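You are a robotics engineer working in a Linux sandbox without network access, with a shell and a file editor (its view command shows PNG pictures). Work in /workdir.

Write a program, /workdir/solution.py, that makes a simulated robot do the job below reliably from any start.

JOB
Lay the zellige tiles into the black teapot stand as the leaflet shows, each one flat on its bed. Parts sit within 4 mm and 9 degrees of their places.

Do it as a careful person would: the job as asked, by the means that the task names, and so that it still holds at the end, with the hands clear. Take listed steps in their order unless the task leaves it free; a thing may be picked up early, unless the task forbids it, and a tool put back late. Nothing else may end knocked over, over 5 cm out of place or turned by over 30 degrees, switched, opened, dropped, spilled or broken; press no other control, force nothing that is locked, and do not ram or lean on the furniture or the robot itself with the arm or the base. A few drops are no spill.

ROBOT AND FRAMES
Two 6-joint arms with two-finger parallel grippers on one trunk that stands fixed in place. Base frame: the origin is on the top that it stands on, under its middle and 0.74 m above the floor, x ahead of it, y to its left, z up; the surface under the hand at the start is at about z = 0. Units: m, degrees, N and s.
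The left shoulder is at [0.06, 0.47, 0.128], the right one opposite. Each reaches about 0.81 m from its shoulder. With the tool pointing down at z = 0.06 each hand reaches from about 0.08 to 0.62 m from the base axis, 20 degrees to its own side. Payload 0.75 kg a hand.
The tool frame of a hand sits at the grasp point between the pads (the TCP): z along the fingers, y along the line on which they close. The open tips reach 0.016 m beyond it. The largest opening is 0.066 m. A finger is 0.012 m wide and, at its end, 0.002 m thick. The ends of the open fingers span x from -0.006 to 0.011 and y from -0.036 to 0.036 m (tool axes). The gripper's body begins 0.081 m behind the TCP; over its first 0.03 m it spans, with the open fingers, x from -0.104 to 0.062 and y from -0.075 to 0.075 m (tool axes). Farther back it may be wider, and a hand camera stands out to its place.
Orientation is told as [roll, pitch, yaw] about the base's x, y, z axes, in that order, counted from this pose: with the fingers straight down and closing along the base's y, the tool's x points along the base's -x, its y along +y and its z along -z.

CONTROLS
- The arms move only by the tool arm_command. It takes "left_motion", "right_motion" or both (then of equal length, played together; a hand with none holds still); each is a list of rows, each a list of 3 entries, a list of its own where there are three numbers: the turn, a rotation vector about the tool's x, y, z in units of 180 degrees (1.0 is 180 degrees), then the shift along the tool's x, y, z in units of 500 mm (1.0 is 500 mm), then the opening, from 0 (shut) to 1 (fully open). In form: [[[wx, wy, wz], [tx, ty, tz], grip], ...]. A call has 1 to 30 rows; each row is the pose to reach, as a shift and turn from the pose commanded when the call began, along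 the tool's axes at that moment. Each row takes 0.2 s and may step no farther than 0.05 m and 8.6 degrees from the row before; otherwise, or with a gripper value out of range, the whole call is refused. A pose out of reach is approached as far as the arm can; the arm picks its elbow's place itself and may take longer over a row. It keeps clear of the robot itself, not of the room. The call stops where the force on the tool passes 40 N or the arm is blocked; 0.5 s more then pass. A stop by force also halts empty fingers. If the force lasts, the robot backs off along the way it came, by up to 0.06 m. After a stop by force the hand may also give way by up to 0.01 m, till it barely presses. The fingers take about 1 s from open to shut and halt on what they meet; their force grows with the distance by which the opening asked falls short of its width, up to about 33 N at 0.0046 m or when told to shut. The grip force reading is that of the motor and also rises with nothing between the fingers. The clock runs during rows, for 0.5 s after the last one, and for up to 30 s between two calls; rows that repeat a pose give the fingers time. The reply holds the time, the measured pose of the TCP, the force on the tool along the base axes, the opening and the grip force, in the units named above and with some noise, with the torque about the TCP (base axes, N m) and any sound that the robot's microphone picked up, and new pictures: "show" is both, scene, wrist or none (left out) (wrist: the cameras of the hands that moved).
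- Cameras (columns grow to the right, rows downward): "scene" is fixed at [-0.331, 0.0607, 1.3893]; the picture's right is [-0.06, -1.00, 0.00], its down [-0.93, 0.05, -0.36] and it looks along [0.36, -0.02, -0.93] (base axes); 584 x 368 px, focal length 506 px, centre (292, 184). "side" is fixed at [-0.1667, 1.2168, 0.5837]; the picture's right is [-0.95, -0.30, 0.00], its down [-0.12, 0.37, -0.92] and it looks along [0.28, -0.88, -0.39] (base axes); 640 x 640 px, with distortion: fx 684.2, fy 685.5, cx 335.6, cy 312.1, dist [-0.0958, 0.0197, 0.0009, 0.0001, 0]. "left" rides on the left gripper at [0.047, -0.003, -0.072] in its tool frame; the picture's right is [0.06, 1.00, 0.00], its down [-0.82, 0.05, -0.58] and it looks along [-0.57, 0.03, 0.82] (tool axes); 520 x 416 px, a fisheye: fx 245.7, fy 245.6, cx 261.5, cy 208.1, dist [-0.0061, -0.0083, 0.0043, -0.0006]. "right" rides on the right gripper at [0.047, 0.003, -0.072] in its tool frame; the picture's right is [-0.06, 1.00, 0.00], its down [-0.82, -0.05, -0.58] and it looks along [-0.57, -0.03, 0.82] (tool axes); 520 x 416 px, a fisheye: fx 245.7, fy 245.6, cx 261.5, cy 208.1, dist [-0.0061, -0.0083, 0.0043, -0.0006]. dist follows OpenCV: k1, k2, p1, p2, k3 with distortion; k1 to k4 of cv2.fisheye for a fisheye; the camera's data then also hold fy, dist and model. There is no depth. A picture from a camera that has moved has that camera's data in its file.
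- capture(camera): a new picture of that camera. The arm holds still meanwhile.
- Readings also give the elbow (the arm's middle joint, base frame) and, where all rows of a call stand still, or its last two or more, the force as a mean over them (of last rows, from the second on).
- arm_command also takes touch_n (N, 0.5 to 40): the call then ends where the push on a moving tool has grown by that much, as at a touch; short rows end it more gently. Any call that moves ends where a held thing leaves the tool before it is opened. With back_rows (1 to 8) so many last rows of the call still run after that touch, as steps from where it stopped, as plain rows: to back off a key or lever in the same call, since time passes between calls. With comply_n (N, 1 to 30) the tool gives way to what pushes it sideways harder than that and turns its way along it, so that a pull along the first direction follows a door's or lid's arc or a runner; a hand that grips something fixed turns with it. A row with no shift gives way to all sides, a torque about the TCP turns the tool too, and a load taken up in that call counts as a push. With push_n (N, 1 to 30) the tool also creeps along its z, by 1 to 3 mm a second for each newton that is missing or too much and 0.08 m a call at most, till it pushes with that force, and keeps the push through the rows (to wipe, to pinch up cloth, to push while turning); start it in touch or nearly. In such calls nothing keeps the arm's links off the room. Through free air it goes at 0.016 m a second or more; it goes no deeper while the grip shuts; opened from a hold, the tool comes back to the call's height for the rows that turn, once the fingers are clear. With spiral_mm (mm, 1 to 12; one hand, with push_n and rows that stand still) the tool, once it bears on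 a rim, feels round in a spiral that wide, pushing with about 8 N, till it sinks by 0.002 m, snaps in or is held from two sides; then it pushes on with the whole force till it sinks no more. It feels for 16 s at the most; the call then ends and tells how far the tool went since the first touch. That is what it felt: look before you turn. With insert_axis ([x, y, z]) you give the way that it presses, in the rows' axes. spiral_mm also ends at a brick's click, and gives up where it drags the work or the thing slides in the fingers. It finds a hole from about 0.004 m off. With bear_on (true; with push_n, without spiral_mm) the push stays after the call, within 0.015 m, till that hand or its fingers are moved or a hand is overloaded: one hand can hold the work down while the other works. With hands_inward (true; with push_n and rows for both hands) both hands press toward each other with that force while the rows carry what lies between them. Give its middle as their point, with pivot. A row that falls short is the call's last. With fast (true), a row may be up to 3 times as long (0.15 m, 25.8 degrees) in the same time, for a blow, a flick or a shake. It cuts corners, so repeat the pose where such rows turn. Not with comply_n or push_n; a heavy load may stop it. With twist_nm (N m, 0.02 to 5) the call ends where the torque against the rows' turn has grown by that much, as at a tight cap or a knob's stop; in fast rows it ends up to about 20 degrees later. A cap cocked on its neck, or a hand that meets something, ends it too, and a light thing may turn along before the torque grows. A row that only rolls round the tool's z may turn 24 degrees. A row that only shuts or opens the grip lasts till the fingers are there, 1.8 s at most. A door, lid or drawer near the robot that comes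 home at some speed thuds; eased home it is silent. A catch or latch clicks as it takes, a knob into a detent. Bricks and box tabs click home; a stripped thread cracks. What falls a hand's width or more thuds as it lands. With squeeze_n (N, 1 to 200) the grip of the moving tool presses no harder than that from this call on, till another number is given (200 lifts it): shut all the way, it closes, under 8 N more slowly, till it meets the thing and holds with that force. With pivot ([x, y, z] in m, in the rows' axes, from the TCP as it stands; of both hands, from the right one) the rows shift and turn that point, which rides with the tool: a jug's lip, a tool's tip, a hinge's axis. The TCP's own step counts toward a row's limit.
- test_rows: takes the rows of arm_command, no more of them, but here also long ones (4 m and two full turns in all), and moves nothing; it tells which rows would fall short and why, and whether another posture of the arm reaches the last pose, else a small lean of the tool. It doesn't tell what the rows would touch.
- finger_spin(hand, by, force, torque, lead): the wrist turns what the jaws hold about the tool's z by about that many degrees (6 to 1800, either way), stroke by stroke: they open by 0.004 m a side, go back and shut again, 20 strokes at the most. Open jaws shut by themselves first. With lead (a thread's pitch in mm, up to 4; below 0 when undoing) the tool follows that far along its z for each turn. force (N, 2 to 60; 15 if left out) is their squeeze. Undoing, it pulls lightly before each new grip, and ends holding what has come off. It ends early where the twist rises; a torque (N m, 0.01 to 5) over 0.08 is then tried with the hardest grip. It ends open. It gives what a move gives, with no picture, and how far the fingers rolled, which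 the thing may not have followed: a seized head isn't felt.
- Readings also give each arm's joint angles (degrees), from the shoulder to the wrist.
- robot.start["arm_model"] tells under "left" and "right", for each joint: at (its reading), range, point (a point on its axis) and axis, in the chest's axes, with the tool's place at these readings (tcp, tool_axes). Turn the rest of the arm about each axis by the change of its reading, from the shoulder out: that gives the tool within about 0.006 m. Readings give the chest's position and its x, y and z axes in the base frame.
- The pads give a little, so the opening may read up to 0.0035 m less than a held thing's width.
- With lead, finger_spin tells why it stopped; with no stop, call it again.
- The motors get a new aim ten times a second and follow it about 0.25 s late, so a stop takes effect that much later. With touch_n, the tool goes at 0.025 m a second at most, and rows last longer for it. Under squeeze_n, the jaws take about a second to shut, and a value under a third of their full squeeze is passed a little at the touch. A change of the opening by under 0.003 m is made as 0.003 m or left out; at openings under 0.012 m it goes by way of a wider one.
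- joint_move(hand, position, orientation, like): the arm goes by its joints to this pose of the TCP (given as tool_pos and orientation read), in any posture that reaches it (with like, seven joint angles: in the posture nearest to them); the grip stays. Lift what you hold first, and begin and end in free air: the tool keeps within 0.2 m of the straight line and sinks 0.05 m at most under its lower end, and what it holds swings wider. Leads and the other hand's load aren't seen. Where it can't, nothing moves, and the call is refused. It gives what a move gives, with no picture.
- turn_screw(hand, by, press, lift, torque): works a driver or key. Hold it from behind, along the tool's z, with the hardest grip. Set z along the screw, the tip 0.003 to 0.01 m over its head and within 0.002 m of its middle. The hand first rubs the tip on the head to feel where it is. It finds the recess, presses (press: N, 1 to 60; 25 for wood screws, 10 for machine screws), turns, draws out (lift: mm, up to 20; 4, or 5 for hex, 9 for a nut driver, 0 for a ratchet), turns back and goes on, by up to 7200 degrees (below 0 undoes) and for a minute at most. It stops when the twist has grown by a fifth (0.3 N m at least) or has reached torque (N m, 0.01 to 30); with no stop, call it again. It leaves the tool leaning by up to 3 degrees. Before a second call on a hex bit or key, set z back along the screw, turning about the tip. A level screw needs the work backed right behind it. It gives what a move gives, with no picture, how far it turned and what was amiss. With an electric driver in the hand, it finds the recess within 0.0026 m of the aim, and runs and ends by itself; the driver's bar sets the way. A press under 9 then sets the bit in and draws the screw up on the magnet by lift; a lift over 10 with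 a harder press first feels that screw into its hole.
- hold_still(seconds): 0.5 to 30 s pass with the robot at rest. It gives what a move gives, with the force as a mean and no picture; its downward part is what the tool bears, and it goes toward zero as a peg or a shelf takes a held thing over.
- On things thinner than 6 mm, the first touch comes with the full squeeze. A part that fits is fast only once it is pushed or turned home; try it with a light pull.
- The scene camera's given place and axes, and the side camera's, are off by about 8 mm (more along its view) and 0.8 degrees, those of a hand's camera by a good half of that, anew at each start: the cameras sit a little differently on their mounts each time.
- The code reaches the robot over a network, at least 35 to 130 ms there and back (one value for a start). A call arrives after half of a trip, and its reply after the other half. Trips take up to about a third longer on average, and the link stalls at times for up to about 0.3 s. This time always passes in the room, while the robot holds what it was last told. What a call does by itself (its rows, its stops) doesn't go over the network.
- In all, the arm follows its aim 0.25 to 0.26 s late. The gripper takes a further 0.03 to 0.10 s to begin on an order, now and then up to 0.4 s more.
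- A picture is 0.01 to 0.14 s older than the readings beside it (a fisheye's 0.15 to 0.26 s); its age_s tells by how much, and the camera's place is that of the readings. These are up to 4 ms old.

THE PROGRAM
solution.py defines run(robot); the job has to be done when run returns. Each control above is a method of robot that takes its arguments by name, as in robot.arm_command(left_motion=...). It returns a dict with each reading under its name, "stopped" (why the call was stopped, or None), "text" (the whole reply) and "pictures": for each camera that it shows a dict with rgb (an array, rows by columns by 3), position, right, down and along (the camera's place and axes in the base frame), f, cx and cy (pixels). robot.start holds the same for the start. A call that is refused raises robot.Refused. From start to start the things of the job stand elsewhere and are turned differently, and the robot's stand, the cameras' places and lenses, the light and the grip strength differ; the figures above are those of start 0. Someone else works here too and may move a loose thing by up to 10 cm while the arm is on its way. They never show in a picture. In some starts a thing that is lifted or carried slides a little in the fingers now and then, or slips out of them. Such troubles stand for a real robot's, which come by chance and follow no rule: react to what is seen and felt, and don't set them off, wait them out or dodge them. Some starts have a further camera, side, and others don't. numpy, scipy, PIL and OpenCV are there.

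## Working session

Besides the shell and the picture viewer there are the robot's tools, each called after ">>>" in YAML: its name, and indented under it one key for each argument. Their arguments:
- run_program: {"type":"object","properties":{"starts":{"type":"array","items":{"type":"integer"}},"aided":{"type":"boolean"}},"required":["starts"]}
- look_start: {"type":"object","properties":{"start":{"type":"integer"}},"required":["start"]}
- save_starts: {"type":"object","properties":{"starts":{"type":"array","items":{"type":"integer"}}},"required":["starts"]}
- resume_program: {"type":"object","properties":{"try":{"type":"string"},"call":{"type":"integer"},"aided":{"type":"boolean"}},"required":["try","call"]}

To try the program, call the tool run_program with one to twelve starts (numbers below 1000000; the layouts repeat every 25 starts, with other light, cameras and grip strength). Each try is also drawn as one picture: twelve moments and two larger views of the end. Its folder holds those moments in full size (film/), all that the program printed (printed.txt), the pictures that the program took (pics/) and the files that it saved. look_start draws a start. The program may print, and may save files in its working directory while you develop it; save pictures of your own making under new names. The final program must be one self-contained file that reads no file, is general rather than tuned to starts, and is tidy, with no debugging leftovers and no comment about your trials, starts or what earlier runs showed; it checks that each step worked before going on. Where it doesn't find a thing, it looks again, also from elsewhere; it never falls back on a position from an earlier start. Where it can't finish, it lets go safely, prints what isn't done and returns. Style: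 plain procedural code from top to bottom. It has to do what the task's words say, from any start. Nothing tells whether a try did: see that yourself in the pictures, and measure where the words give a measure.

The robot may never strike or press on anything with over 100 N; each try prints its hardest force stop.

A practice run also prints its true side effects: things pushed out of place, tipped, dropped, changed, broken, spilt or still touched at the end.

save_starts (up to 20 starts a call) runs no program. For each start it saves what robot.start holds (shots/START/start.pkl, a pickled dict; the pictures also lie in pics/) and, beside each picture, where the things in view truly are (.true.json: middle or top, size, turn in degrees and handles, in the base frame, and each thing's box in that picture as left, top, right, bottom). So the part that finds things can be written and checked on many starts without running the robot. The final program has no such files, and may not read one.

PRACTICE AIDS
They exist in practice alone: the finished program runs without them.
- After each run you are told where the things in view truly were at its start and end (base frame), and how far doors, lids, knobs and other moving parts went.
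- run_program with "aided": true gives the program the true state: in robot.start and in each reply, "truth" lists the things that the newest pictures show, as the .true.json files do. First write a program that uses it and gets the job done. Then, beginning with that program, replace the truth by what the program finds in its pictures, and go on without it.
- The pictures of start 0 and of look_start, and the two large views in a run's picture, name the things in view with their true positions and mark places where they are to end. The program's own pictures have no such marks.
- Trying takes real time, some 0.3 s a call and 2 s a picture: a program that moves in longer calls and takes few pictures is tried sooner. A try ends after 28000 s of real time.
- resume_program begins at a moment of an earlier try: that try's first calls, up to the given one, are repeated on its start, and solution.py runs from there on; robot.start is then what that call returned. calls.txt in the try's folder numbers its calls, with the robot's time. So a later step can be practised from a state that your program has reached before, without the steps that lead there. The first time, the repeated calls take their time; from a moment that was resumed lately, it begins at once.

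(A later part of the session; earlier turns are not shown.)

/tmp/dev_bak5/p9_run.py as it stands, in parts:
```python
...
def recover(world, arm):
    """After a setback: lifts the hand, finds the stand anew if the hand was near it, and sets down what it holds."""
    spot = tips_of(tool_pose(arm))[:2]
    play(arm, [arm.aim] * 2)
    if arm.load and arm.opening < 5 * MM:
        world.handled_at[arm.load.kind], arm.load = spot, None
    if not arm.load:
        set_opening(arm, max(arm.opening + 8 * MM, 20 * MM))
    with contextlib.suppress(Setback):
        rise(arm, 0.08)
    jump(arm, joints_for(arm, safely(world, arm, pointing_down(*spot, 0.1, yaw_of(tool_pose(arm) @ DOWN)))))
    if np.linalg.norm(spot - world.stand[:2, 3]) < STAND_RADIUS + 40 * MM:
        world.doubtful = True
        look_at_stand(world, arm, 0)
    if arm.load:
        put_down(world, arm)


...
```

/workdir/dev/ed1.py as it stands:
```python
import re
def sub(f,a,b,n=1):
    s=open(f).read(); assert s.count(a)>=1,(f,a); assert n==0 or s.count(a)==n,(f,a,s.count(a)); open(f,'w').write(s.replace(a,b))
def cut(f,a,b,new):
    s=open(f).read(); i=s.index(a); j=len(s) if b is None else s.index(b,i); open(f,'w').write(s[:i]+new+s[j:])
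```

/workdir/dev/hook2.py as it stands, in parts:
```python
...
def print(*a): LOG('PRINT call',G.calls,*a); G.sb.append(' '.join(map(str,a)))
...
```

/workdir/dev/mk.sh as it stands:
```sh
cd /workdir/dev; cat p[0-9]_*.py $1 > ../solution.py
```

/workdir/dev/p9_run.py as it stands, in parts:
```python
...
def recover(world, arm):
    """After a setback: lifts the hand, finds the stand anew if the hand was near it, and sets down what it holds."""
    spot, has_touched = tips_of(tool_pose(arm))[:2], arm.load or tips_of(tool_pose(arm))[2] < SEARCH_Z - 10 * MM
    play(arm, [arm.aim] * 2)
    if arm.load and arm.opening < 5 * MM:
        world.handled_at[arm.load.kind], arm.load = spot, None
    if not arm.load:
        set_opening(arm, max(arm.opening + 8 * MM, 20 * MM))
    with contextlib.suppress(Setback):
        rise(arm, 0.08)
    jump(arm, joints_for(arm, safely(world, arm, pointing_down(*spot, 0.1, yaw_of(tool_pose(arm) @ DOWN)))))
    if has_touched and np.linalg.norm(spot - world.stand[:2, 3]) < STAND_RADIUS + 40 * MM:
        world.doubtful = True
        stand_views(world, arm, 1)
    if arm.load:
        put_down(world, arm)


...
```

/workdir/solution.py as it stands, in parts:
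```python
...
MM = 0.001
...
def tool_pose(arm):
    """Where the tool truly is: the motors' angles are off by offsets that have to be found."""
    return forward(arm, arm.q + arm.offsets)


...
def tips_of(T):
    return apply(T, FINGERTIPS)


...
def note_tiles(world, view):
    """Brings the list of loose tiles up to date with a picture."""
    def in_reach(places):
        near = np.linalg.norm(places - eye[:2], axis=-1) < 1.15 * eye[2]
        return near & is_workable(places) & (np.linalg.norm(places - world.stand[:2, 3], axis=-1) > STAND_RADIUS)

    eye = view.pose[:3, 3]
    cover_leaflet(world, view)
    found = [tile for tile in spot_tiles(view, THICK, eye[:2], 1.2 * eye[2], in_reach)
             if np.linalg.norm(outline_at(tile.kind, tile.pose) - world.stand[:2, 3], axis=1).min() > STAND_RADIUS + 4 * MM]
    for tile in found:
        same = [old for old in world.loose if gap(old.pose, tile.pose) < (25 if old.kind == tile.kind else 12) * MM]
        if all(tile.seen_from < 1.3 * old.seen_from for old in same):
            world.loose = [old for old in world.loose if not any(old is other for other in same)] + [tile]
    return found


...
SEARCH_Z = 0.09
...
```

>>> run_program:
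  starts: [134,135,136,137,138,139,140,141,142,143,144,150]
  aided: true

```text
start 134: the program ran to its end; ended at 928 s after 645 calls; force stops 0; side effects: none; picture: runs/033_start134/film.png
truly, at the start (base frame, m): teapot stand middle [0.285, 0.1, 0.013], turned -90.0 degrees; star tile middle [0.144, -0.149, 0.008], turned 141.0 degrees; petal tile middle [0.378, 0.601, 0.008], turned -104.0 degrees; diamond tile middle [0.127, 0.161, 0.008], turned -41.0 degrees; diamond tile middle [0.308, 0.248, 0.008], turned -131.0 degrees; petal tile middle [0.387, 0.269, 0.008], turned -140.0 degrees; diamond tile middle [0.332, -0.364, 0.008], turned 164.0 degrees; diamond tile middle [0.464, 0.183, 0.008], turned -16.0 degrees; diamond tile middle [0.131, 0.303, 0.008], turned -56.0 degrees; petal tile middle [0.244, -0.087, 0.008], turned -118.0 degrees; diamond tile middle [0.565, 0.45, 0.008], turned -98.0 degrees; petal tile middle [0.417, 0.347, 0.008], turned -167.0 degrees; diamond tile middle [0.35, -0.046, 0.008], turned -9.0 degrees; diamond tile middle [0.26, -0.269, 0.008], turned 86.0 degrees; petal tile middle [0.087, -0.243, 0.008], turned 138.0 degrees; petal tile middle [0.333, -0.287, 0.008], turned -147.0 degrees
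truly, at the end (base frame, m): teapot stand middle [0.285, 0.1, 0.013], turned -90.0 degrees; star tile middle [0.284, 0.101, 0.025], turned 136.0 degrees; petal tile middle [0.24, 0.082, 0.025], turned -158.0 degrees; diamond tile middle [0.326, 0.06, 0.025], turned -45.0 degrees; diamond tile middle [0.245, 0.142, 0.025], turned 134.0 degrees; petal tile middle [0.241, 0.119, 0.025], turned 157.0 degrees; diamond tile middle [0.283, 0.042, 0.025], turned -90.0 degrees; diamond tile middle [0.326, 0.142, 0.025], turned 45.0 degrees; diamond tile middle [0.284, 0.159, 0.025], turned -90.0 degrees; petal tile middle [0.266, 0.056, 0.025], turned -113.0 degrees; diamond tile middle [0.343, 0.1, 0.025], turned 180.0 degrees; petal tile middle [0.267, 0.144, 0.025], turned 113.0 degrees; diamond tile middle [0.227, 0.102, 0.025], turned -1.0 degrees; diamond tile middle [0.245, 0.061, 0.025], turned 44.0 degrees; petal tile middle [0.303, 0.144, 0.025], turned 67.0 degrees; petal tile middle [0.329, 0.118, 0.025], turned 22.0 degrees
laid 17 cpu 29 setbacks 2

start 135: the program ran to its end; ended at 1032 s after 739 calls; force stops 0; side effects: none; picture: runs/033_start135/film.png
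truly, at the start (base frame, m): teapot stand middle [0.221, 0.127, 0.013], turned 112.0 degrees; star tile middle [0.183, -0.076, 0.008], turned -90.0 degrees; petal tile middle [0.306, 0.325, 0.008], turned -10.0 degrees; diamond tile middle [0.169, 0.558, 0.008], turned -177.0 degrees; diamond tile middle [0.091, 0.334, 0.008], turned -175.0 degrees; petal tile middle [0.328, 0.458, 0.008], turned 56.0 degrees; diamond tile middle [0.247, -0.182, 0.008], turned 30.0 degrees; diamond tile middle [0.321, -0.086, 0.008], turned -90.0 degrees; diamond tile middle [0.492, 0.484, 0.008], turned 80.0 degrees; petal tile middle [0.275, -0.263, 0.008], turned -27.0 degrees; diamond tile middle [0.191, 0.419, 0.008], turned -175.0 degrees; petal tile middle [0.265, 0.641, 0.008], turned 77.0 degrees; diamond tile middle [0.331, -0.205, 0.008], turned 169.0 degrees; diamond tile middle [0.185, -0.337, 0.008], turned -97.0 degrees; petal tile middle [0.397, 0.004, 0.008], turned -180.0 degrees; petal tile middle [0.11, -0.189, 0.008], turned -37.0 degrees
truly, at the end (base frame, m): teapot stand middle [0.221, 0.127, 0.013], turned 112.0 degrees; star tile middle [0.221, 0.127, 0.025], turned -68.0 degrees; petal tile middle [0.255, 0.095, 0.025], turned -45.0 degrees; diamond tile middle [0.199, 0.182, 0.025], turned 110.0 degrees; diamond tile middle [0.275, 0.15, 0.025], turned -157.0 degrees; petal tile middle [0.268, 0.127, 0.025], turned -1.0 degrees; diamond tile middle [0.167, 0.105, 0.025], turned 21.0 degrees; diamond tile middle [0.243, 0.073, 0.025], turned 110.0 degrees; diamond tile middle [0.275, 0.104, 0.025], turned -23.0 degrees; petal tile middle [0.222, 0.176, 0.025], turned 89.0 degrees; diamond tile middle [0.168, 0.15, 0.025], turned 158.0 degrees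; petal tile middle [0.187, 0.093, 0.025], turned -135.0 degrees; diamond tile middle [0.199, 0.073, 0.025], turned -113.0 degrees; diamond tile middle [0.244, 0.182, 0.025], turned 67.0 degrees; petal tile middle [0.174, 0.128, 0.025], turned 179.0 degrees; petal tile middle [0.188, 0.162, 0.025], turned 134.0 degrees
laid 17 cpu 34 setbacks 6

start 136: the program ran to its end; ended at 818 s after 589 calls; force stops 0; side effects: none; picture: runs/033_start136/film.png
truly, at the start (base frame, m): teapot stand middle [0.31, -0.029, 0.013], turned -95.0 degrees; star tile middle [0.444, -0.214, 0.008], turned -172.0 degrees; petal tile middle [0.299, 0.231, 0.008], turned -130.0 degrees; diamond tile middle [0.404, 0.328, 0.008], turned -32.0 degrees; diamond tile middle [0.142, -0.041, 0.008], turned -125.0 degrees; petal tile middle [0.267, 0.435, 0.008], turned -65.0 degrees; diamond tile middle [0.575, -0.323, 0.008], turned -147.0 degrees; diamond tile middle [0.043, -0.17, 0.008], turned 167.0 degrees; diamond tile middle [0.31, 0.371, 0.008], turned 23.0 degrees; petal tile middle [0.204, -0.189, 0.008], turned 174.0 degrees; diamond tile middle [0.454, 0.145, 0.008], turned -73.0 degrees; petal tile middle [0.454, 0.483, 0.008], turned -145.0 degrees; diamond tile middle [0.408, -0.398, 0.008], turned -10.0 degrees; diamond tile middle [0.123, -0.244, 0.008], turned 31.0 degrees; petal tile middle [0.32, -0.368, 0.008], turned -85.0 degrees; petal tile middle [0.287, -0.204, 0.008], turned -83.0 degrees
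truly, at the end (base frame, m): teapot stand middle [0.31, -0.029, 0.013], turned -95.0 degrees; star tile middle [0.31, -0.029, 0.025], turned 175.0 degrees; petal tile middle [0.354, -0.015, 0.025], turned 18.0 degrees; diamond tile middle [0.314, 0.029, 0.025], turned -95.0 degrees; diamond tile middle [0.368, -0.033, 0.025], turned 175.0 degrees; petal tile middle [0.267, -0.007, 0.025], turned 152.0 degrees; diamond tile middle [0.25, -0.024, 0.025], turned 174.0 degrees; diamond tile middle [0.348, -0.074, 0.025], turned 131.0 degrees; diamond tile middle [0.273, 0.016, 0.025], turned -49.0 degrees; petal tile middle [0.352, -0.05, 0.025], turned -26.0 degrees; diamond tile middle [0.356, 0.008, 0.025], turned -139.0 degrees; petal tile middle [0.296, 0.015, 0.025], turned 108.0 degrees; diamond tile middle [0.266, -0.067, 0.025], turned 39.0 degrees; diamond tile middle [0.305, -0.087, 0.025], turned 85.0 degrees; petal tile middle [0.288, -0.07, 0.025], turned -117.0 degrees; petal tile middle [0.265, -0.043, 0.025], turned -162.0 degrees
laid 17 cpu 26 setbacks 1

start 137: the program ran to its end; ended at 1149 s after 783 calls; force stops 0; side effects: none; picture: runs/033_start137/film.png
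truly, at the start (base frame, m): teapot stand middle [0.312, 0.076, 0.013], turned -86.0 degrees; star tile middle [0.156, -0.103, 0.008], turned 27.0 degrees; petal tile middle [0.346, 0.284, 0.008], turned 179.0 degrees; diamond tile middle [0.181, 0.446, 0.008], turned -49.0 degrees; diamond tile middle [0.509, 0.353, 0.008], turned 170.0 degrees; petal tile middle [0.442, 0.564, 0.008], turned 88.0 degrees; diamond tile middle [0.349, -0.093, 0.008], turned -68.0 degrees; diamond tile middle [0.517, -0.199, 0.008], turned -155.0 degrees; diamond tile middle [0.417, 0.323, 0.008], turned 6.0 degrees; petal tile middle [0.09, -0.258, 0.008], turned -113.0 degrees; diamond tile middle [0.308, 0.603, 0.008], turned 75.0 degrees; petal tile middle [0.291, 0.367, 0.008], turned -116.0 degrees; diamond tile middle [0.509, -0.256, 0.008], turned 165.0 degrees; diamond tile middle [0.12, 0.088, 0.008], turned -164.0 degrees; petal tile middle [0.239, -0.339, 0.008], turned 130.0 degrees; petal tile middle [0.318, -0.456, 0.008], turned 36.0 degrees
truly, at the end (base frame, m): teapot stand middle [0.312, 0.075, 0.013], turned -86.0 degrees; star tile middle [0.312, 0.076, 0.025], turned 4.0 degrees; petal tile middle [0.29, 0.117, 0.025], turned 118.0 degrees; diamond tile middle [0.351, 0.119, 0.025], turned -132.0 degrees; diamond tile middle [0.355, 0.037, 0.025], turned -40.0 degrees; petal tile middle [0.357, 0.06, 0.025], turned -18.0 degrees; diamond tile middle [0.254, 0.071, 0.025], turned 5.0 degrees; diamond tile middle [0.37, 0.078, 0.025], turned -175.0 degrees; diamond tile middle [0.308, 0.134, 0.025], turned -86.0 degrees; petal tile middle [0.328, 0.121, 0.025], turned 71.0 degrees; diamond tile middle [0.269, 0.113, 0.025], turned -40.0 degrees; petal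 tile middle [0.334, 0.032, 0.025], turned -63.0 degrees; diamond tile middle [0.274, 0.03, 0.025], turned -131.0 degrees; diamond tile middle [0.316, 0.017, 0.025], turned -88.0 degrees; petal tile middle [0.296, 0.03, 0.025], turned -108.0 degrees; petal tile middle [0.27, 0.054, 0.025], turned -153.0 degrees
laid 17 cpu 33 setbacks 2

start 138: the program ran to its end; ended at 893 s after 627 calls; force stops 0; side effects: none; picture: runs/033_start138/film.png
truly, at the start (base frame, m): teapot stand middle [0.333, -0.002, 0.013], turned -73.0 degrees; star tile middle [0.142, 0.1, 0.008], turned 68.0 degrees; petal tile middle [0.247, 0.256, 0.008], turned -106.0 degrees; diamond tile middle [0.152, 0.306, 0.008], turned 28.0 degrees; diamond tile middle [0.324, 0.256, 0.008], turned 13.0 degrees; petal tile middle [0.076, 0.18, 0.008], turned -164.0 degrees; diamond tile middle [0.358, -0.35, 0.008], turned -107.0 degrees; diamond tile middle [0.079, -0.345, 0.008], turned 152.0 degrees; diamond tile middle [0.466, 0.225, 0.008], turned 27.0 degrees; petal tile middle [0.13, -0.003, 0.008], turned 107.0 degrees; diamond tile middle [0.184, 0.212, 0.008], turned 165.0 degrees; petal tile middle [0.548, 0.407, 0.008], turned 126.0 degrees; diamond tile middle [0.319, -0.184, 0.008], turned -174.0 degrees; diamond tile middle [0.194, -0.322, 0.008], turned -115.0 degrees; petal tile middle [0.3, -0.322, 0.008], turned -28.0 degrees; petal tile middle [0.226, -0.198, 0.008], turned -79.0 degrees
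truly, at the end (base frame, m): teapot stand middle [0.333, -0.002, 0.013], turned -73.0 degrees; star tile middle [0.332, -0.001, 0.025], turned 108.0 degrees; petal tile middle [0.368, 0.029, 0.025], turned 39.0 degrees; diamond tile middle [0.39, 0.015, 0.025], turned 18.0 degrees; diamond tile middle [0.282, 0.025, 0.025], turned -28.0 degrees; petal tile middle [0.286, 0.003, 0.025], turned 174.0 degrees; diamond tile middle [0.305, -0.055, 0.025], turned -119.0 degrees; diamond tile middle [0.385, -0.03, 0.025], turned 154.0 degrees; diamond tile middle [0.36, 0.05, 0.025], turned -118.0 degrees; petal tile middle [0.338, 0.045, 0.025], turned 82.0 degrees; diamond tile middle [0.316, 0.054, 0.025], turned 108.0 degrees; petal tile middle [0.302, 0.034, 0.025], turned 131.0 degrees; diamond tile middle [0.278, -0.02, 0.025], turned -164.0 degrees; diamond tile middle [0.35, -0.058, 0.025], turned -73.0 degrees; petal tile middle [0.328, -0.049, 0.025], turned -96.0 degrees; petal tile middle [0.297, -0.032, 0.025], turned -142.0 degrees
laid 17 cpu 28 setbacks 3

start 139: the program ran to its end; ended at 984 s after 645 calls; force stops 0; side effects: none; picture: runs/033_start139/film.png
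truly, at the start (base frame, m): teapot stand middle [0.228, -0.001, 0.013], turned -168.0 degrees; star tile middle [0.033, -0.322, 0.008], turned -24.0 degrees; petal tile middle [0.323, 0.193, 0.008], turned 138.0 degrees; diamond tile middle [0.333, 0.373, 0.008], turned -94.0 degrees; diamond tile middle [0.396, -0.02, 0.008], turned -91.0 degrees; petal tile middle [0.475, 0.414, 0.008], turned -44.0 degrees; diamond tile middle [0.208, -0.178, 0.008], turned 102.0 degrees; diamond tile middle [0.364, -0.199, 0.008], turned -86.0 degrees; diamond tile middle [0.194, 0.299, 0.008], turned 128.0 degrees; petal tile middle [0.15, -0.216, 0.008], turned 177.0 degrees; diamond tile middle [0.207, 0.188, 0.008], turned 19.0 degrees; petal tile middle [0.255, 0.614, 0.008], turned -37.0 degrees; diamond tile middle [0.052, 0.085, 0.008], turned -57.0 degrees; diamond tile middle [-0.035, -0.106, 0.008], turned 9.0 degrees; petal tile middle [0.284, -0.357, 0.008], turned -59.0 degrees; petal tile middle [0.243, -0.259, 0.008], turned 70.0 degrees
truly, at the end (base frame, m): teapot stand middle [0.228, -0.001, 0.013], turned -168.0 degrees; star tile middle [0.227, -0.002, 0.025], turned -77.0 degrees; petal tile middle [0.2, 0.037, 0.025], turned 125.0 degrees; diamond tile middle [0.215, 0.056, 0.025], turned -78.0 degrees; diamond tile middle [0.17, -0.013, 0.025], turned -167.0 degrees; petal tile middle [0.273, -0.011, 0.025], turned -10.0 degrees; diamond tile middle [0.196, -0.05, 0.025], turned 57.0 degrees; diamond tile middle [0.241, -0.059, 0.025], turned -78.0 degrees; diamond tile middle [0.178, 0.031, 0.025], turned 147.0 degrees; petal tile middle [0.181, 0.007, 0.025], turned 170.0 degrees; diamond tile middle [0.276, -0.033, 0.025], turned -33.0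 degrees; petal tile middle [0.254, -0.039, 0.025], turned -55.0 degrees; diamond tile middle [0.285, 0.012, 0.025], turned -167.0 degrees; diamond tile middle [0.258, 0.048, 0.025], turned -123.0 degrees; petal tile middle [0.236, 0.045, 0.025], turned 80.0 degrees; petal tile middle [0.266, 0.025, 0.025], turned 35.0 degrees
laid 17 cpu 30 setbacks 1

start 140: the program ran to its end; ended at 975 s after 672 calls; force stops 0; side effects: none; picture: runs/033_start140/film.png
truly, at the start (base frame, m): teapot stand middle [0.285, 0.1, 0.013], turned -90.0 degrees; star tile middle [0.092, -0.265, 0.008], turned -31.0 degrees; petal tile middle [0.377, 0.476, 0.008], turned -174.0 degrees; diamond tile middle [0.295, 0.371, 0.008], turned 3.0 degrees; diamond tile middle [0.212, 0.363, 0.008], turned -129.0 degrees; petal tile middle [0.415, 0.263, 0.008], turned 172.0 degrees; diamond tile middle [0.381, -0.276, 0.008], turned -43.0 degrees; diamond tile middle [0.108, 0.093, 0.008], turned -95.0 degrees; diamond tile middle [0.242, 0.423, 0.008], turned 11.0 degrees; petal tile middle [0.515, -0.171, 0.008], turned 93.0 degrees; diamond tile middle [0.105, 0.271, 0.008], turned 77.0 degrees; petal tile middle [0.313, 0.447, 0.008], turned -82.0 degrees; diamond tile middle [0.385, -0.159, 0.008], turned -45.0 degrees; diamond tile middle [0.401, -0.045, 0.008], turned 149.0 degrees; petal tile middle [0.343, -0.357, 0.008], turned -171.0 degrees; petal tile middle [0.221, -0.064, 0.008], turned -47.0 degrees
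truly, at the end (base frame, m): teapot stand middle [0.285, 0.1, 0.013], turned -90.0 degrees; star tile middle [0.285, 0.1, 0.025], turned -90.0 degrees; petal tile middle [0.267, 0.143, 0.025], turned 113.0 degrees; diamond tile middle [0.243, 0.141, 0.025], turned -45.0 degrees; diamond tile middle [0.344, 0.099, 0.025], turned 0.0 degrees; petal tile middle [0.329, 0.082, 0.025], turned -22.0 degrees; diamond tile middle [0.244, 0.058, 0.025], turned 46.0 degrees; diamond tile middle [0.286, 0.041, 0.025], turned -90.0 degrees; diamond tile middle [0.325, 0.059, 0.025], turned -45.0 degrees; petal tile middle [0.303, 0.143, 0.025], turned 68.0 degrees; diamond tile middle [0.284, 0.158, 0.025], turned 91.0 degrees; petal tile middle [0.328, 0.119, 0.025], turned 22.0 degrees; diamond tile middle [0.226, 0.1, 0.025], turned 1.0 degrees; diamond tile middle [0.326, 0.143, 0.025], turned -135.0 degrees; petal tile middle [0.269, 0.056, 0.025], turned -112.0 degrees; petal tile middle [0.303, 0.057, 0.025], turned -69.0 degrees
laid 17 cpu 31 setbacks 2

start 141: the program ran to its end; ended at 916 s after 634 calls; force stops 0; side effects: none; picture: runs/033_start141/film.png
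truly, at the start (base frame, m): teapot stand middle [0.272, -0.129, 0.013], turned -84.0 degrees; star tile middle [0.464, -0.245, 0.008], turned -64.0 degrees; petal tile middle [0.129, 0.074, 0.008], turned 93.0 degrees; diamond tile middle [0.078, 0.115, 0.008], turned -108.0 degrees; diamond tile middle [0.362, 0.041, 0.008], turned -180.0 degrees; petal tile middle [0.144, 0.35, 0.008], turned 0.0 degrees; diamond tile middle [0.32, -0.525, 0.008], turned 84.0 degrees; diamond tile middle [0.055, -0.104, 0.008], turned 100.0 degrees; diamond tile middle [0.197, 0.063, 0.008], turned 170.0 degrees; petal tile middle [0.217, -0.597, 0.008], turned 131.0 degrees; diamond tile middle [0.316, 0.189, 0.008], turned -80.0 degrees; petal tile middle [0.313, 0.285, 0.008], turned 125.0 degrees; diamond tile middle [0.468, 0.005, 0.008], turned 158.0 degrees; diamond tile middle [0.427, -0.478, 0.008], turned 92.0 degrees; petal tile middle [0.273, -0.442, 0.008], turned -33.0 degrees; petal tile middle [0.469, -0.352, 0.008], turned -12.0 degrees
truly, at the end (base frame, m): teapot stand middle [0.272, -0.129, 0.013], turned -84.0 degrees; star tile middle [0.273, -0.129, 0.025], turned -40.0 degrees; petal tile middle [0.313, -0.108, 0.025], turned 27.0 degrees; diamond tile middle [0.33, -0.125, 0.025], turned -175.0 degrees; diamond tile middle [0.215, -0.134, 0.025], turned -176.0 degrees; petal tile middle [0.227, -0.115, 0.025], turned 163.0 degrees; diamond tile middle [0.311, -0.084, 0.025], turned -129.0 degrees; diamond tile middle [0.267, -0.073, 0.025], turned 98.0 degrees; diamond tile middle [0.236, -0.175, 0.025], turned -128.0 degrees; petal tile middle [0.259, -0.174, 0.025], turned -108.0 degrees; diamond tile middle [0.228, -0.092, 0.025], turned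 -38.0 degrees; petal tile middle [0.294, -0.171, 0.025], turned -62.0 degrees; diamond tile middle [0.317, -0.167, 0.025], turned 142.0 degrees; diamond tile middle [0.277, -0.187, 0.025], turned 95.0 degrees; petal tile middle [0.317, -0.144, 0.025], turned -17.0 degrees; petal tile middle [0.25, -0.088, 0.025], turned 118.0 degrees
laid 17 cpu 29 setbacks 1

start 142: the program ran to its end; ended at 943 s after 652 calls; force stops 0; side effects: none; picture: runs/033_start142/film.png
truly, at the start (base frame, m): teapot stand middle [0.286, -0.106, 0.013], turned -90.0 degrees; star tile middle [0.237, -0.541, 0.008], turned 38.0 degrees; petal tile middle [0.484, 0.27, 0.008], turned 144.0 degrees; diamond tile middle [0.347, -0.281, 0.008], turned -103.0 degrees; diamond tile middle [0.246, 0.053, 0.008], turned 130.0 degrees; petal tile middle [0.366, 0.405, 0.008], turned 53.0 degrees; diamond tile middle [0.522, -0.425, 0.008], turned 114.0 degrees; diamond tile middle [0.106, -0.099, 0.008], turned 5.0 degrees; diamond tile middle [0.235, 0.135, 0.008], turned -40.0 degrees; petal tile middle [0.225, -0.259, 0.008], turned 174.0 degrees; diamond tile middle [0.342, 0.08, 0.008], turned 32.0 degrees; petal tile middle [0.275, 0.354, 0.008], turned -10.0 degrees; diamond tile middle [0.425, -0.034, 0.008], turned -108.0 degrees; diamond tile middle [0.456, -0.24, 0.008], turned -167.0 degrees; petal tile middle [0.375, -0.535, 0.008], turned -19.0 degrees; petal tile middle [0.243, -0.453, 0.008], turned -126.0 degrees
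truly, at the end (base frame, m): teapot stand middle [0.286, -0.106, 0.013], turned -90.0 degrees; star tile middle [0.287, -0.107, 0.025], turned 91.0 degrees; petal tile middle [0.304, -0.15, 0.025], turned -67.0 degrees; diamond tile middle [0.287, -0.047, 0.025], turned -90.0 degrees; diamond tile middle [0.286, -0.165, 0.025], turned 88.0 degrees; petal tile middle [0.243, -0.087, 0.025], turned 157.0 degrees; diamond tile middle [0.346, -0.106, 0.025], turned -180.0 degrees; diamond tile middle [0.328, -0.065, 0.025], turned 45.0 degrees; diamond tile middle [0.246, -0.064, 0.025], turned -46.0 degrees; petal tile middle [0.268, -0.151, 0.025], turned -113.0 degrees; diamond tile middle [0.329, -0.149, 0.025], turned -45.0 degrees; petal tile middle [0.268, -0.061, 0.025], turned 112.0 degrees; diamond tile middle [0.228, -0.106, 0.025], turned 178.0 degrees; diamond tile middle [0.245, -0.147, 0.025], turned -136.0 degrees; petal tile middle [0.304, -0.063, 0.025], turned 67.0 degrees; petal tile middle [0.331, -0.087, 0.025], turned 23.0 degrees
laid 17 cpu 29 setbacks 1

start 143: the program ran to its end; ended at 915 s after 640 calls; force stops 0; side effects: none; picture: runs/033_start143/film.png
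truly, at the start (base frame, m): teapot stand middle [0.268, 0.041, 0.013], turned 89.0 degrees; star tile middle [0.553, -0.219, 0.008], turned 76.0 degrees; petal tile middle [0.117, 0.348, 0.008], turned 144.0 degrees; diamond tile middle [0.515, 0.481, 0.008], turned 158.0 degrees; diamond tile middle [0.373, 0.425, 0.008], turned 40.0 degrees; petal tile middle [0.386, 0.252, 0.008], turned 28.0 degrees; diamond tile middle [0.466, -0.24, 0.008], turned 151.0 degrees; diamond tile middle [0.432, 0.022, 0.008], turned -151.0 degrees; diamond tile middle [0.28, 0.321, 0.008], turned -127.0 degrees; petal tile middle [0.237, -0.212, 0.008], turned -137.0 degrees; diamond tile middle [0.233, 0.462, 0.008], turned 106.0 degrees; petal tile middle [0.218, 0.279, 0.008], turned -6.0 degrees; diamond tile middle [0.436, -0.455, 0.008], turned 96.0 degrees; diamond tile middle [0.267, -0.362, 0.008], turned 106.0 degrees; petal tile middle [0.365, -0.177, 0.008], turned 134.0 degrees; petal tile middle [0.301, -0.183, 0.008], turned 39.0 degrees
truly, at the end (base frame, m): teapot stand middle [0.268, 0.041, 0.013], turned 89.0 degrees; star tile middle [0.268, 0.041, 0.025], turned 135.0 degrees; petal tile middle [0.313, 0.06, 0.025], turned 22.0 degrees; diamond tile middle [0.268, 0.099, 0.025], turned 89.0 degrees; diamond tile middle [0.228, 0.082, 0.025], turned -46.0 degrees; petal tile middle [0.31, 0.025, 0.025], turned -22.0 degrees; diamond tile middle [0.209, 0.041, 0.025], turned 180.0 degrees; diamond tile middle [0.327, 0.041, 0.025], turned -179.0 degrees; diamond tile middle [0.309, -0.001, 0.025], turned 134.0 degrees; petal tile middle [0.249, -0.001, 0.025], turned -113.0 degrees; diamond tile middle [0.309, 0.082, 0.025], turned 43.0 degrees;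 petal tile middle [0.286, -0.003, 0.025], turned -68.0 degrees; diamond tile middle [0.227, -0.001, 0.025], turned -136.0 degrees; diamond tile middle [0.266, -0.017, 0.025], turned 89.0 degrees; petal tile middle [0.286, 0.085, 0.025], turned 67.0 degrees; petal tile middle [0.223, 0.023, 0.025], turned -158.0 degrees
laid 17 cpu 29 setbacks 2

start 144: the program ran to its end; ended at 904 s after 633 calls; force stops 0; side effects: none; picture: runs/033_start144/film.png
truly, at the start (base frame, m): teapot stand middle [0.277, -0.004, 0.013], turned -93.0 degrees; star tile middle [0.32, -0.202, 0.008], turned -81.0 degrees; petal tile middle [0.26, 0.524, 0.008], turned -118.0 degrees; diamond tile middle [0.429, -0.048, 0.008], turned -99.0 degrees; diamond tile middle [0.218, 0.241, 0.008], turned 168.0 degrees; petal tile middle [0.333, 0.238, 0.008], turned 74.0 degrees; diamond tile middle [0.311, -0.296, 0.008], turned 130.0 degrees; diamond tile middle [0.245, 0.147, 0.008], turned -155.0 degrees; diamond tile middle [0.222, 0.382, 0.008], turned 58.0 degrees; petal tile middle [0.398, -0.416, 0.008], turned 90.0 degrees; diamond tile middle [0.308, 0.45, 0.008], turned -83.0 degrees; petal tile middle [0.192, 0.299, 0.008], turned 92.0 degrees; diamond tile middle [0.407, -0.213, 0.008], turned 159.0 degrees; diamond tile middle [0.417, -0.52, 0.008], turned -78.0 degrees; petal tile middle [0.218, -0.184, 0.008], turned 78.0 degrees; petal tile middle [0.09, -0.249, 0.008], turned -90.0 degrees
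truly, at the end (base frame, m): teapot stand middle [0.277, -0.004, 0.013], turned -93.0 degrees; star tile middle [0.277, -0.005, 0.025], turned -49.0 degrees; petal tile middle [0.261, 0.04, 0.025], turned 110.0 degrees; diamond tile middle [0.317, -0.049, 0.025], turned -49.0 degrees; diamond tile middle [0.219, -0.001, 0.025], turned 176.0 degrees; petal tile middle [0.296, 0.038, 0.025], turned 64.0 degrees; diamond tile middle [0.274, -0.063, 0.025], turned 88.0 degrees; diamond tile middle [0.238, 0.039, 0.025], turned 133.0 degrees; diamond tile middle [0.32, 0.035, 0.025], turned -137.0 degrees; petal tile middle [0.258, -0.047, 0.025], turned -115.0 degrees; diamond tile middle [0.28, 0.056, 0.025], turned -93.0 degrees; petal tile middle [0.232, -0.02, 0.025], turned -160.0 degrees; diamond tile middle [0.335, -0.006, 0.025], turned 178.0 degrees; diamond tile middle [0.234, -0.044, 0.025], turned 42.0 degrees; petal tile middle [0.234, 0.015, 0.025], turned 154.0 degrees; petal tile middle [0.293, -0.049, 0.025], turned -71.0 degrees
laid 17 cpu 28 setbacks 1

start 150: the program ran to its end; ended at 828 s after 589 calls; force stops 0; side effects: none; picture: runs/033_start150/film.png
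truly, at the start (base frame, m): teapot stand middle [0.285, 0.0, 0.013], turned -90.0 degrees; star tile middle [0.438, -0.078, 0.008], turned -84.0 degrees; petal tile middle [0.34, 0.157, 0.008], turned 12.0 degrees; diamond tile middle [0.329, 0.442, 0.008], turned -155.0 degrees; diamond tile middle [0.04, 0.104, 0.008], turned 96.0 degrees; petal tile middle [0.236, 0.194, 0.008], turned 142.0 degrees; diamond tile middle [0.433, -0.165, 0.008], turned 39.0 degrees; diamond tile middle [0.351, -0.266, 0.008], turned 125.0 degrees; diamond tile middle [0.476, 0.373, 0.008], turned -34.0 degrees; petal tile middle [0.294, -0.392, 0.008], turned 74.0 degrees; diamond tile middle [0.429, 0.135, 0.008], turned -133.0 degrees; petal tile middle [0.404, 0.241, 0.008], turned 132.0 degrees; diamond tile middle [0.138, -0.065, 0.008], turned 19.0 degrees; diamond tile middle [0.387, -0.335, 0.008], turned 129.0 degrees; petal tile middle [0.162, -0.373, 0.008], turned -113.0 degrees; petal tile middle [0.152, -0.313, 0.008], turned -15.0 degrees
truly, at the end (base frame, m): teapot stand middle [0.285, 0.0, 0.013], turned -90.0 degrees; star tile middle [0.285, 0.0, 0.025], turned -45.0 degrees; petal tile middle [0.328, 0.019, 0.025], turned 26.0 degrees; diamond tile middle [0.245, 0.041, 0.025], turned 135.0 degrees; diamond tile middle [0.326, -0.042, 0.025], turned 135.0 degrees; petal tile middle [0.303, 0.045, 0.025], turned 68.0 degrees; diamond tile middle [0.226, 0.0, 0.025], turned 0.0 degrees; diamond tile middle [0.286, -0.059, 0.025], turned 90.0 degrees; diamond tile middle [0.327, 0.042, 0.025], turned -134.0 degrees; petal tile middle [0.328, -0.019, 0.025], turned -23.0 degrees; diamond tile middle [0.344, 0.0, 0.025], turned -179.0 degrees; petal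 tile middle [0.267, 0.044, 0.025], turned 112.0 degrees; diamond tile middle [0.284, 0.059, 0.025], turned 90.0 degrees; diamond tile middle [0.244, -0.041, 0.025], turned -135.0 degrees; petal tile middle [0.267, -0.045, 0.025], turned -113.0 degrees; petal tile middle [0.242, -0.017, 0.025], turned -157.0 degrees
laid 17 cpu 27 setbacks 1
```

```bash
cd /workdir; cat > dev/worst.py <<'EOF'
import glob,re,sys,numpy as np
for d in sorted(sum((glob.glob('/workdir/runs/'+p) for p in sys.argv[1:]),[])):
    L=open(d+'/log.txt').read().split('\n')
    ins=[l for l in L if l.startswith('INSPECTED')]
    out=[]
    for l in ins:
        e=np.array([[float(x) for x in m] for m in re.findall(r'\((\S+?),(\S+?),(\S+?)d,z(\d+),t(\d+)\)',l)])
        out.append(f'{l.split()[1]}: {np.hypot(e[:,0],e[:,1]).max():.1f}mm {np.abs(e[:,2]).max():.0f}d z{e[:,3].max():.0f} t{e[:,4].max():.0f}' if len(e) else l)
    print(d[14:],out,[re.sub(r'PRINT call |Setback: the ','',l)[:70] for l in L if l.startswith('PRINT') and 'All tiles are laid and' not in l],[l[:30] for l in L if l.startswith(('PRESS','FETCH'))])
EOF
python dev/worst.py '033_*'
```

```text
033_start134 ['17: 2.7mm 1d z25 t0'] ['358 green tile is not where it was.'] []
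033_start135 ['15: 1.9mm 2d z25 t0', '16: 1.9mm 2d z25 t0', '17: 1.9mm 2d z25 t0'] ['268 green tile is not where it was.', '583 left arm has no clear way.', '604 left arm has no clear way.', '661 left arm has no clear way.', '682 left arm has no clear way.'] []
033_start136 ['17: 1.7mm 2d z25 t0'] [] []
033_start137 ['17: 1.5mm 2d z25 t0'] ['128 blue tile is not where it was.'] []
033_start138 ['17: 1.8mm 2d z25 t0'] ['564 right arm has no clear way.', '567 right arm has no clear way.'] []
033_start139 ['16: 2.0mm 1d z25 t0'] [] []
033_start140 ['17: 2.2mm 2d z25 t0'] ['480 white tile is not where it was.'] []
033_start141 ['17: 2.5mm 2d z25 t0'] [] []
033_start142 ['17: 2.3mm 2d z25 t0'] [] []
033_start143 ['17: 3.2mm 2d z25 t0'] ['185 blue tile is not where it was.'] []
033_start144 ['17: 1.7mm 1d z25 t0'] [] []
033_start150 ['17: 1.4mm 4d z25 t0'] [] []
```

```bash
cd /workdir; for r in 135 139; do echo == $r; grep -v "settle\|held d\|stand d" runs/033_start$r/log.txt | awk '/SEATED 1 True/{n++} n>=17' | grep -v "SEATED [0-9] True" | cut -c1-190 | head -70; done
```

```text
== 135
  pic 143 call 731 t=1014 left tips [225.7 129.2 129.3] open 65.3
   look_at_stand [226.6 127.8   0.    0.    0.   21.6] 0.8 943
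  pic 144 call 734 t=1019 left tips [226.7 127.5 130.1] open 65.3
   look_at_stand [226.6 127.8   0.    0.    0.   21.6] 0.77 917
  pic 145 call 737 t=1026 left tips [227.7 126.8 129.3] open 65.3
   look_at_stand [226.6 127.8   0.    0.    0.   21.6] 0.82 937
INSPECTED 17 s(0.0,0.0,-0d,z25,t0) p(-0.6,1.8,0d,z25,t0) d(0.7,-0.2,-2d,z25,t0) d(0.2,1.1,1d,z25,t0) p(-0.3,0.4,-0d,z25,t0) d(-0.2,0.2,-1d,z25,t0) d(-0.2,0.2,-2d,z25,t0) d(0.2,-0.1,0d,z25,t0
PRINT call 739 All tiles are laid and seated.
== 139
  pic 128 call 617 t=935 right tips [231.6  -2.4 130. ] open 65.6
   look_at_stand [231.5  -2.9   0.    0.    0.   11.7] 0.78 864
  pic 129 call 620 t=939 right tips [231.7  -2.9 129.8] open 65.6
   look_at_stand [231.5  -2.9   0.    0.    0.   11.7] 0.75 793
  pic 130 call 623 t=947 right tips [233.   -1.9 131.9] open 65.6
   look_at_stand [231.5  -2.9   0.    0.    0.   11.7] 0.7 751
 SEATED 3 False white 0 [-0.3  1.1  0.5 -0.  -1.1  1.7] 0.68 124 d(-0.0,0.9,1d,z25,t0)
INSPECTED 16 s(-1.2,-0.8,1d,z25,t0) p(-0.1,1.6,1d,z25,t0) d(-0.0,0.9,0d,z25,t0) d(0.7,-0.3,1d,z25,t0) p(-1.2,-1.6,1d,z25,t0) d(0.0,-0.2,0d,z25,t0) d(0.9,0.7,0d,z25,t0) d(0.9,0.4,0d,z25,t0) p
SEARCH white [0.3 0. ]
 rescue white [288.7   9. ]
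  pic 131 call 628 t=958 left tips [286.1   7.1 158.3] open 65.6
  pic 132 call 631 t=962 left tips [290.1   7.9 154.3] open 65.6
  pic 133 call 634 t=965 left tips [356.3   0.2  88.9] open 65.6
  pic 134 call 637 t=969 left tips [315.1  86.1  88.9] open 65.6
  pic 135 call 640 t=974 left tips [210.8  36.9  89.4] open 65.6
  pic 136 call 643 t=978 left tips [255.2 -48.8  88.3] open 65.6
 rescue -> True
PRINT call 645 All tiles are laid and seated.
```

```bash
cd /workdir; grep -v "settle\|held d\|stand d\|NOTE" runs/033_start135/log.txt | awk '/SEATED 1 True/{n++} n>=15' | grep -v "SEATED [0-9] True" | cut -c1-150 | head -75; grep "NOTE" runs/033_start135/log.txt | sed -n '1p;6p' | cut -c1-200
```

```text
PLAN white left cost 7.0 [ 89.9 331.7  15.9] yaw 5 w 20 pitch 0 lean 0 direct True room 0
PRINT call 583 Setback: the left arm has no clear way.
RECOVER left opening 0.0653
  pic 119 call 590 t=835 left tips [226.8 128.3 128.9] open 66.0
   look_at_stand [226.6 127.8   0.    0.    0.   21.6] 0.79 912
  pic 120 call 593 t=837 left tips [226.7 128.3 130. ] open 66.0
   look_at_stand [226.6 127.8   0.    0.    0.   21.6] 0.79 912
  pic 121 call 596 t=841 left tips [227.1 127.6 130.2] open 66.0
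   look_at_stand [226.6 127.8   0.    0.    0.   21.6] 0.75 842
  pic 122 call 599 t=848 left tips [227.5 128.5 129.4] open 66.0
   look_at_stand [226.6 127.8   0.    0.    0.   21.6] 0.8 886
INSPECTED 15 s(0.0,0.0,-0d,z25,t0) p(-0.6,1.8,0d,z25,t0) d(0.7,-0.2,-2d,z25,t0) p(-0.3,0.4,-0d,z25,t0) d(-0.2,0.2,-1d,z25,t0) d(-0.2,0.2,-2d,z25,t0) d
PLAN white left cost 7.1 [ 89.9 331.7  15.9] yaw 5 w 20 pitch 0 lean 0 direct True room -0
PRINT call 604 Setback: the left arm has no clear way.
RECOVER left opening 0.066
PLAN white right cost 7.5 [ 184.  -341.3   15.7] yaw 83 w 20 pitch 0 lean 0 direct False room 15
  pic 123 call 612 t=863 right tips [ 183.  -342.    53.4] open 34.7
  pic 124 call 615 t=866 right tips [ 186.6 -334.5   26.3] open 34.7
 take True [-0.6  0.  -0.2  0.   0.1 -0. ] 18.5
 put_down opening 18.5
 stopover (array([199.8, -60.5,   9.8]), 0, 0)
PLAN white left cost 0.6 [199.  -61.3  16. ] yaw -135 w 20 pitch 0 lean 0 direct True room 98
  pic 125 call 632 t=897 left tips [196.6 -61.   49. ] open 35.0
  pic 126 call 635 t=899 left tips [202.2 -60.7  22.9] open 35.0
 take True [-0.4  0.  -1.6 -0.  -0.1  0. ] 18.5
  pic 127 call 644 t=913 left tips [255.7 184.8  64.4] open 18.5
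  pic 128 call 647 t=916 left tips [252.7 190.9  36.7] open 18.5
  pic 129 call 650 t=920 left tips [249.1 183.5  36.8] open 18.5
  pic 130 call 656 t=928 left tips [248.5 184.4  60. ] open 65.3
PLAN white left cost 11.7 [ 89.9 331.7  15.9] yaw 5 w 20 pitch 10 lean 0 direct True room 2
PRINT call 661 Setback: the left arm has no clear way.
RECOVER left opening 0.0653
  pic 131 call 668 t=936 left tips [224.9 127.2 131.3] open 66.0
   look_at_stand [226.6 127.8   0.    0.    0.   21.6] 0.78 917
  pic 132 call 671 t=938 left tips [224.5 129.  127.9] open 66.0
   look_at_stand [226.6 127.8   0.    0.    0.   21.6] 0.77 864
  pic 133 call 674 t=942 left tips [227.4 126.6 129.2] open 66.0
   look_at_stand [226.6 127.8   0.    0.    0.   21.6] 0.74 817
  pic 134 call 677 t=949 left tips [227.4 127.7 131.7] open 66.0
   look_at_stand [226.6 127.8   0.    0.    0.   21.6] 0.8 865
INSPECTED 16 s(0.0,0.0,-0d,z25,t0) p(-0.6,1.8,0d,z25,t0) d(0.7,-0.2,-2d,z25,t0) p(-0.3,0.4,-0d,z25,t0) d(-0.2,0.2,-1d,z25,t0) d(-0.2,0.2,-2d,z25,t0) d
PLAN white left cost 11.9 [ 89.9 331.7  15.9] yaw 5 w 20 pitch 10 lean 0 direct True room 2
PRINT call 682 Setback: the left arm has no clear way.
RECOVER left opening 0.066
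PLAN white left cost 13.3 [ 89.9 331.7  15.9] yaw 5 w 51 pitch 22 lean 0 direct False room 25
  pic 135 call 688 t=958 left tips [ 90.3 331.3  52. ] open 66.0
  pic 136 call 691 t=961 left tips [ 94.6 337.   25.8] open 66.0
 take True [-0.4  0.   0.3 -0.  -0.1 -0. ] 49.8
 put_down opening 49.8
 stopover (array([320. , 272.1,   8.5]), 22, 0)
PLAN white left cost 0.1 [319.8 270.1  16. ] yaw -0 w 20 pitch 0 lean 0 direct True room 147
  pic 137 call 707 t=985 left tips [321.  270.7  54.9] open 34.7
  pic 138 call 710 t=987 left tips [319.5 271.3  24. ] open 34.7
 take True [ 0.3 -0.  -0.8 -0.   0.2 -0. ] 18.5
  pic 139 call 716 t=996 left tips [287.6 152.9  54.6] open 18.5
  pic 140 call 719 t=1000 left tips [287.1 153.9  37.6] open 18.5
  pic 141 call 722 t=1003 left tips [280.3 151.   39.5] open 18.5
  pic 142 call 728 t=1011 left tips [280.1 150.4  60.1] open 65.3
  pic 143 call 731 t=1014 left tips [225.7 129.2 129.3] open 65.3
   look_at_stand [226.6 127.8   0.    0.    0.   21.6] 0.8 943
  pic 144 call 734 t=1019 left tips [226.7 127.5 130.1] open 65.3
   look_at_stand [226.6 127.8   0.    0.    0.   21.6] 0.77 917
  pic 145 call 737 t=1026 left tips [227.7 126.8 129.3] open 65.3
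   look_at_stand [226.6 127.8   0.    0.    0.   21.6] 0.82 937
INSPECTED 17 s(0.0,0.0,-0d,z25,t0) p(-0.6,1.8,0d,z25,t0) d(0.7,-0.2,-2d,z25,t0) d(0.2,1.1,1d,z25,t0) p(-0.3,0.4,-0d,z25,t0) d(-0.2,0.2,-1d,z25,t0) d(-
PRINT call 739 All tiles are laid and seated.
  NOTE call 579 left hand would fall short row 14 (row 14: the arm would meet the robot's body; short by 0.014 m and 7.0 degrees; no clear posture reaches the last pose from here)
  NOTE call 600 left hand would fall short row 15 (row 15: the arm would meet the robot's body; short by 0.008 m and 2.0 degrees; no clear posture reaches the last pose from here; it 
```

```bash
cd /workdir/dev; cat > e.py <<'EOF'
from ed1 import *
sub('p9_run.py','''    spot, has_touched = tips_of(tool_pose(arm))[:2], arm.load or tips_of(tool_pose(arm))[2] < SEARCH_Z - 10 * MM
''','''    spot = tips_of(tool_pose(arm))[:2]
''')
sub('p9_run.py','if has_touched and np.linalg','if np.linalg')
EOF
python e.py; sh mk.sh; python lint.py 130; grep -n "#\|\"\"\"" ../solution.py | grep -i "start\|trial\|run \|earlier\|debug\|test" | cut -c1-170; grep -n "print(\|open(\|import " ../solution.py | cut -c1-140; cp ../solution.py /tmp/final_v1.py; md5sum ../solution.py
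```

```text
UNUSED run
1773 lines
1304:    """Seeks a tile's pose near a place, however it may lie, by random trials that narrow down."""
2:import contextlib
3:import itertools
4:from types import SimpleNamespace
6:import cv2
7:import numpy as np
8:from scipy.ndimage import distance_transform_edt, map_coordinates
9:from scipy.optimize import least_squares
10:from scipy.spatial.transform import Rotation
1670:            print(f"A {kind} tile cannot be found for now.")
1756:            print(f"Setback: {setback}.")
1770:        print("Not done; tiles that are not laid:", ", ".join(f"{count} {kind}" for kind, count in left.items()))
1772:        print("All tiles are laid, but the last check did not succeed." if world.doubtful else "All tiles are laid and seated.")
831ab3928d0e8595945a17fb3fea9dc1  ../solution.py
```

```bash
cd /workdir/dev; sed -i 's/by random trials that narrow down/by random guesses that narrow down/' p8_stray.py; sh mk.sh; cp ../solution.py /tmp/final_v1.py; python -c "import ast;ast.parse(open('/workdir/solution.py').read())"
```

```text
(no output)
```

View /workdir/runs/033_start135/film.png

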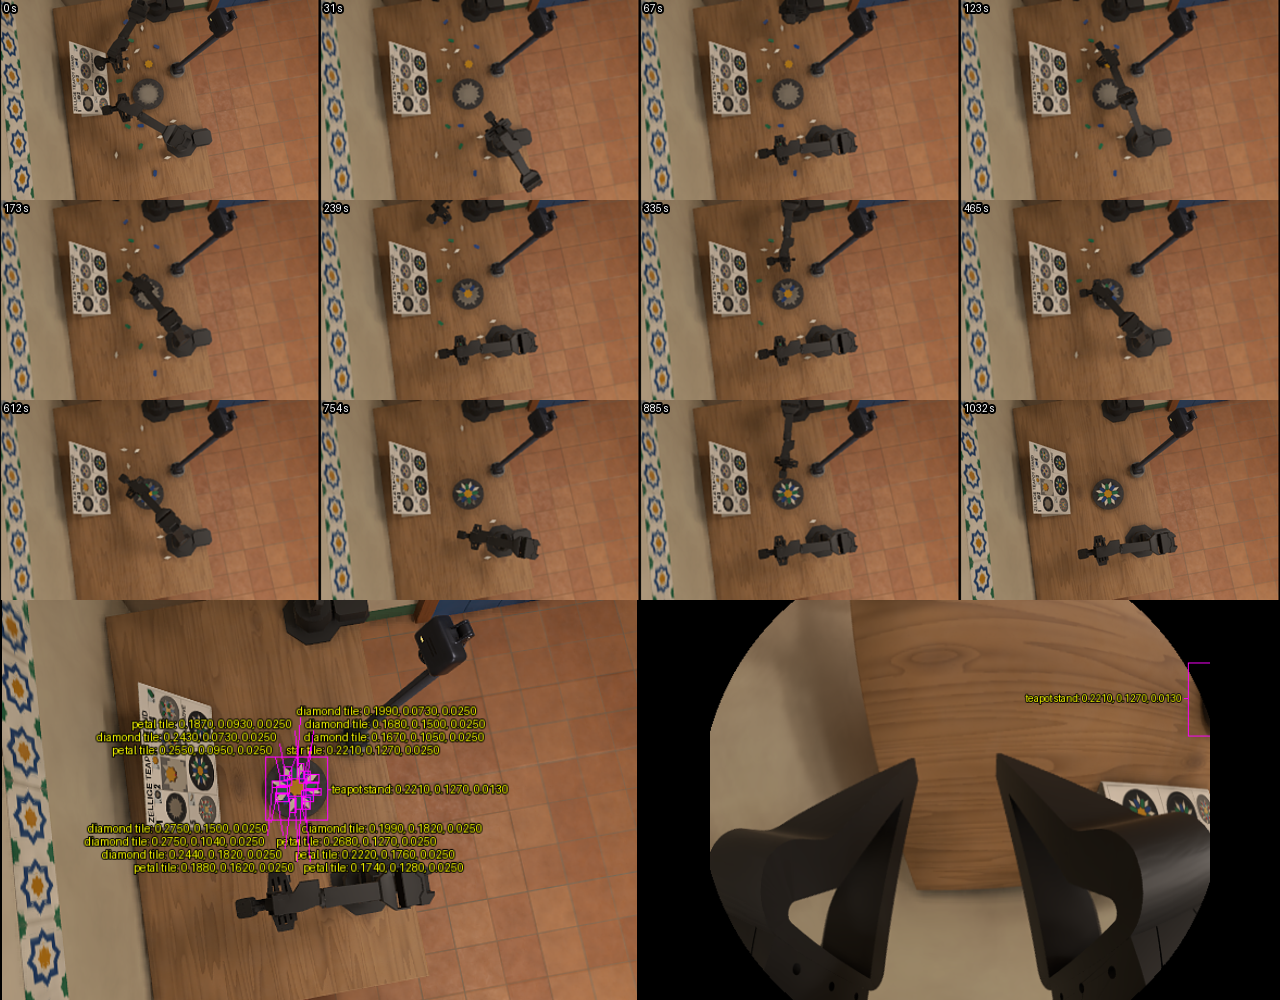

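```bash
cd /workdir; ls dev/*.png *.png 2>/dev/null; cat dev/lf2.py | head -30; python - <<'EOF'
import cv2,numpy as np
a=[cv2.imread(f'/workdir/start0/pics/000_{n}.png') for n in ('left','right')]
cv2.imwrite('/workdir/dev/v2.png',cv2.resize(np.hstack(a),None,fx=1.4,fy=1.4,interpolation=cv2.INTER_CUBIC))
EOF
```

```text
dev/m_scene0.png
dev/m_scene1.png
dev/v.png
dev/v2.png
from dl import *
ims=[]
def rect(v,rgb,L):
    a,u=np.meshgrid(np.linspace(-.06,-.2,240),np.linspace(.14,0,240))
    px=project(v,apply(L,leaflet_points(a,u))).astype(np.float32)
    return cv2.remap(np.asarray(rgb,np.uint8),px[...,0],px[...,1],cv2.INTER_CUBIC)[:,:,::-1].copy()
for s in range(20):
    p=pickle.load(open(f'../shots/{s}/start.pkl','rb'))['pictures']['scene']; v=make_view(p,given_pose(p))
    ims.append(cv2.putText(rect(v,p['rgb'],seek_leaflet(v)),str(s),(3,20),0,.7,(0,0,255),2))
sheet(ims,5)
```

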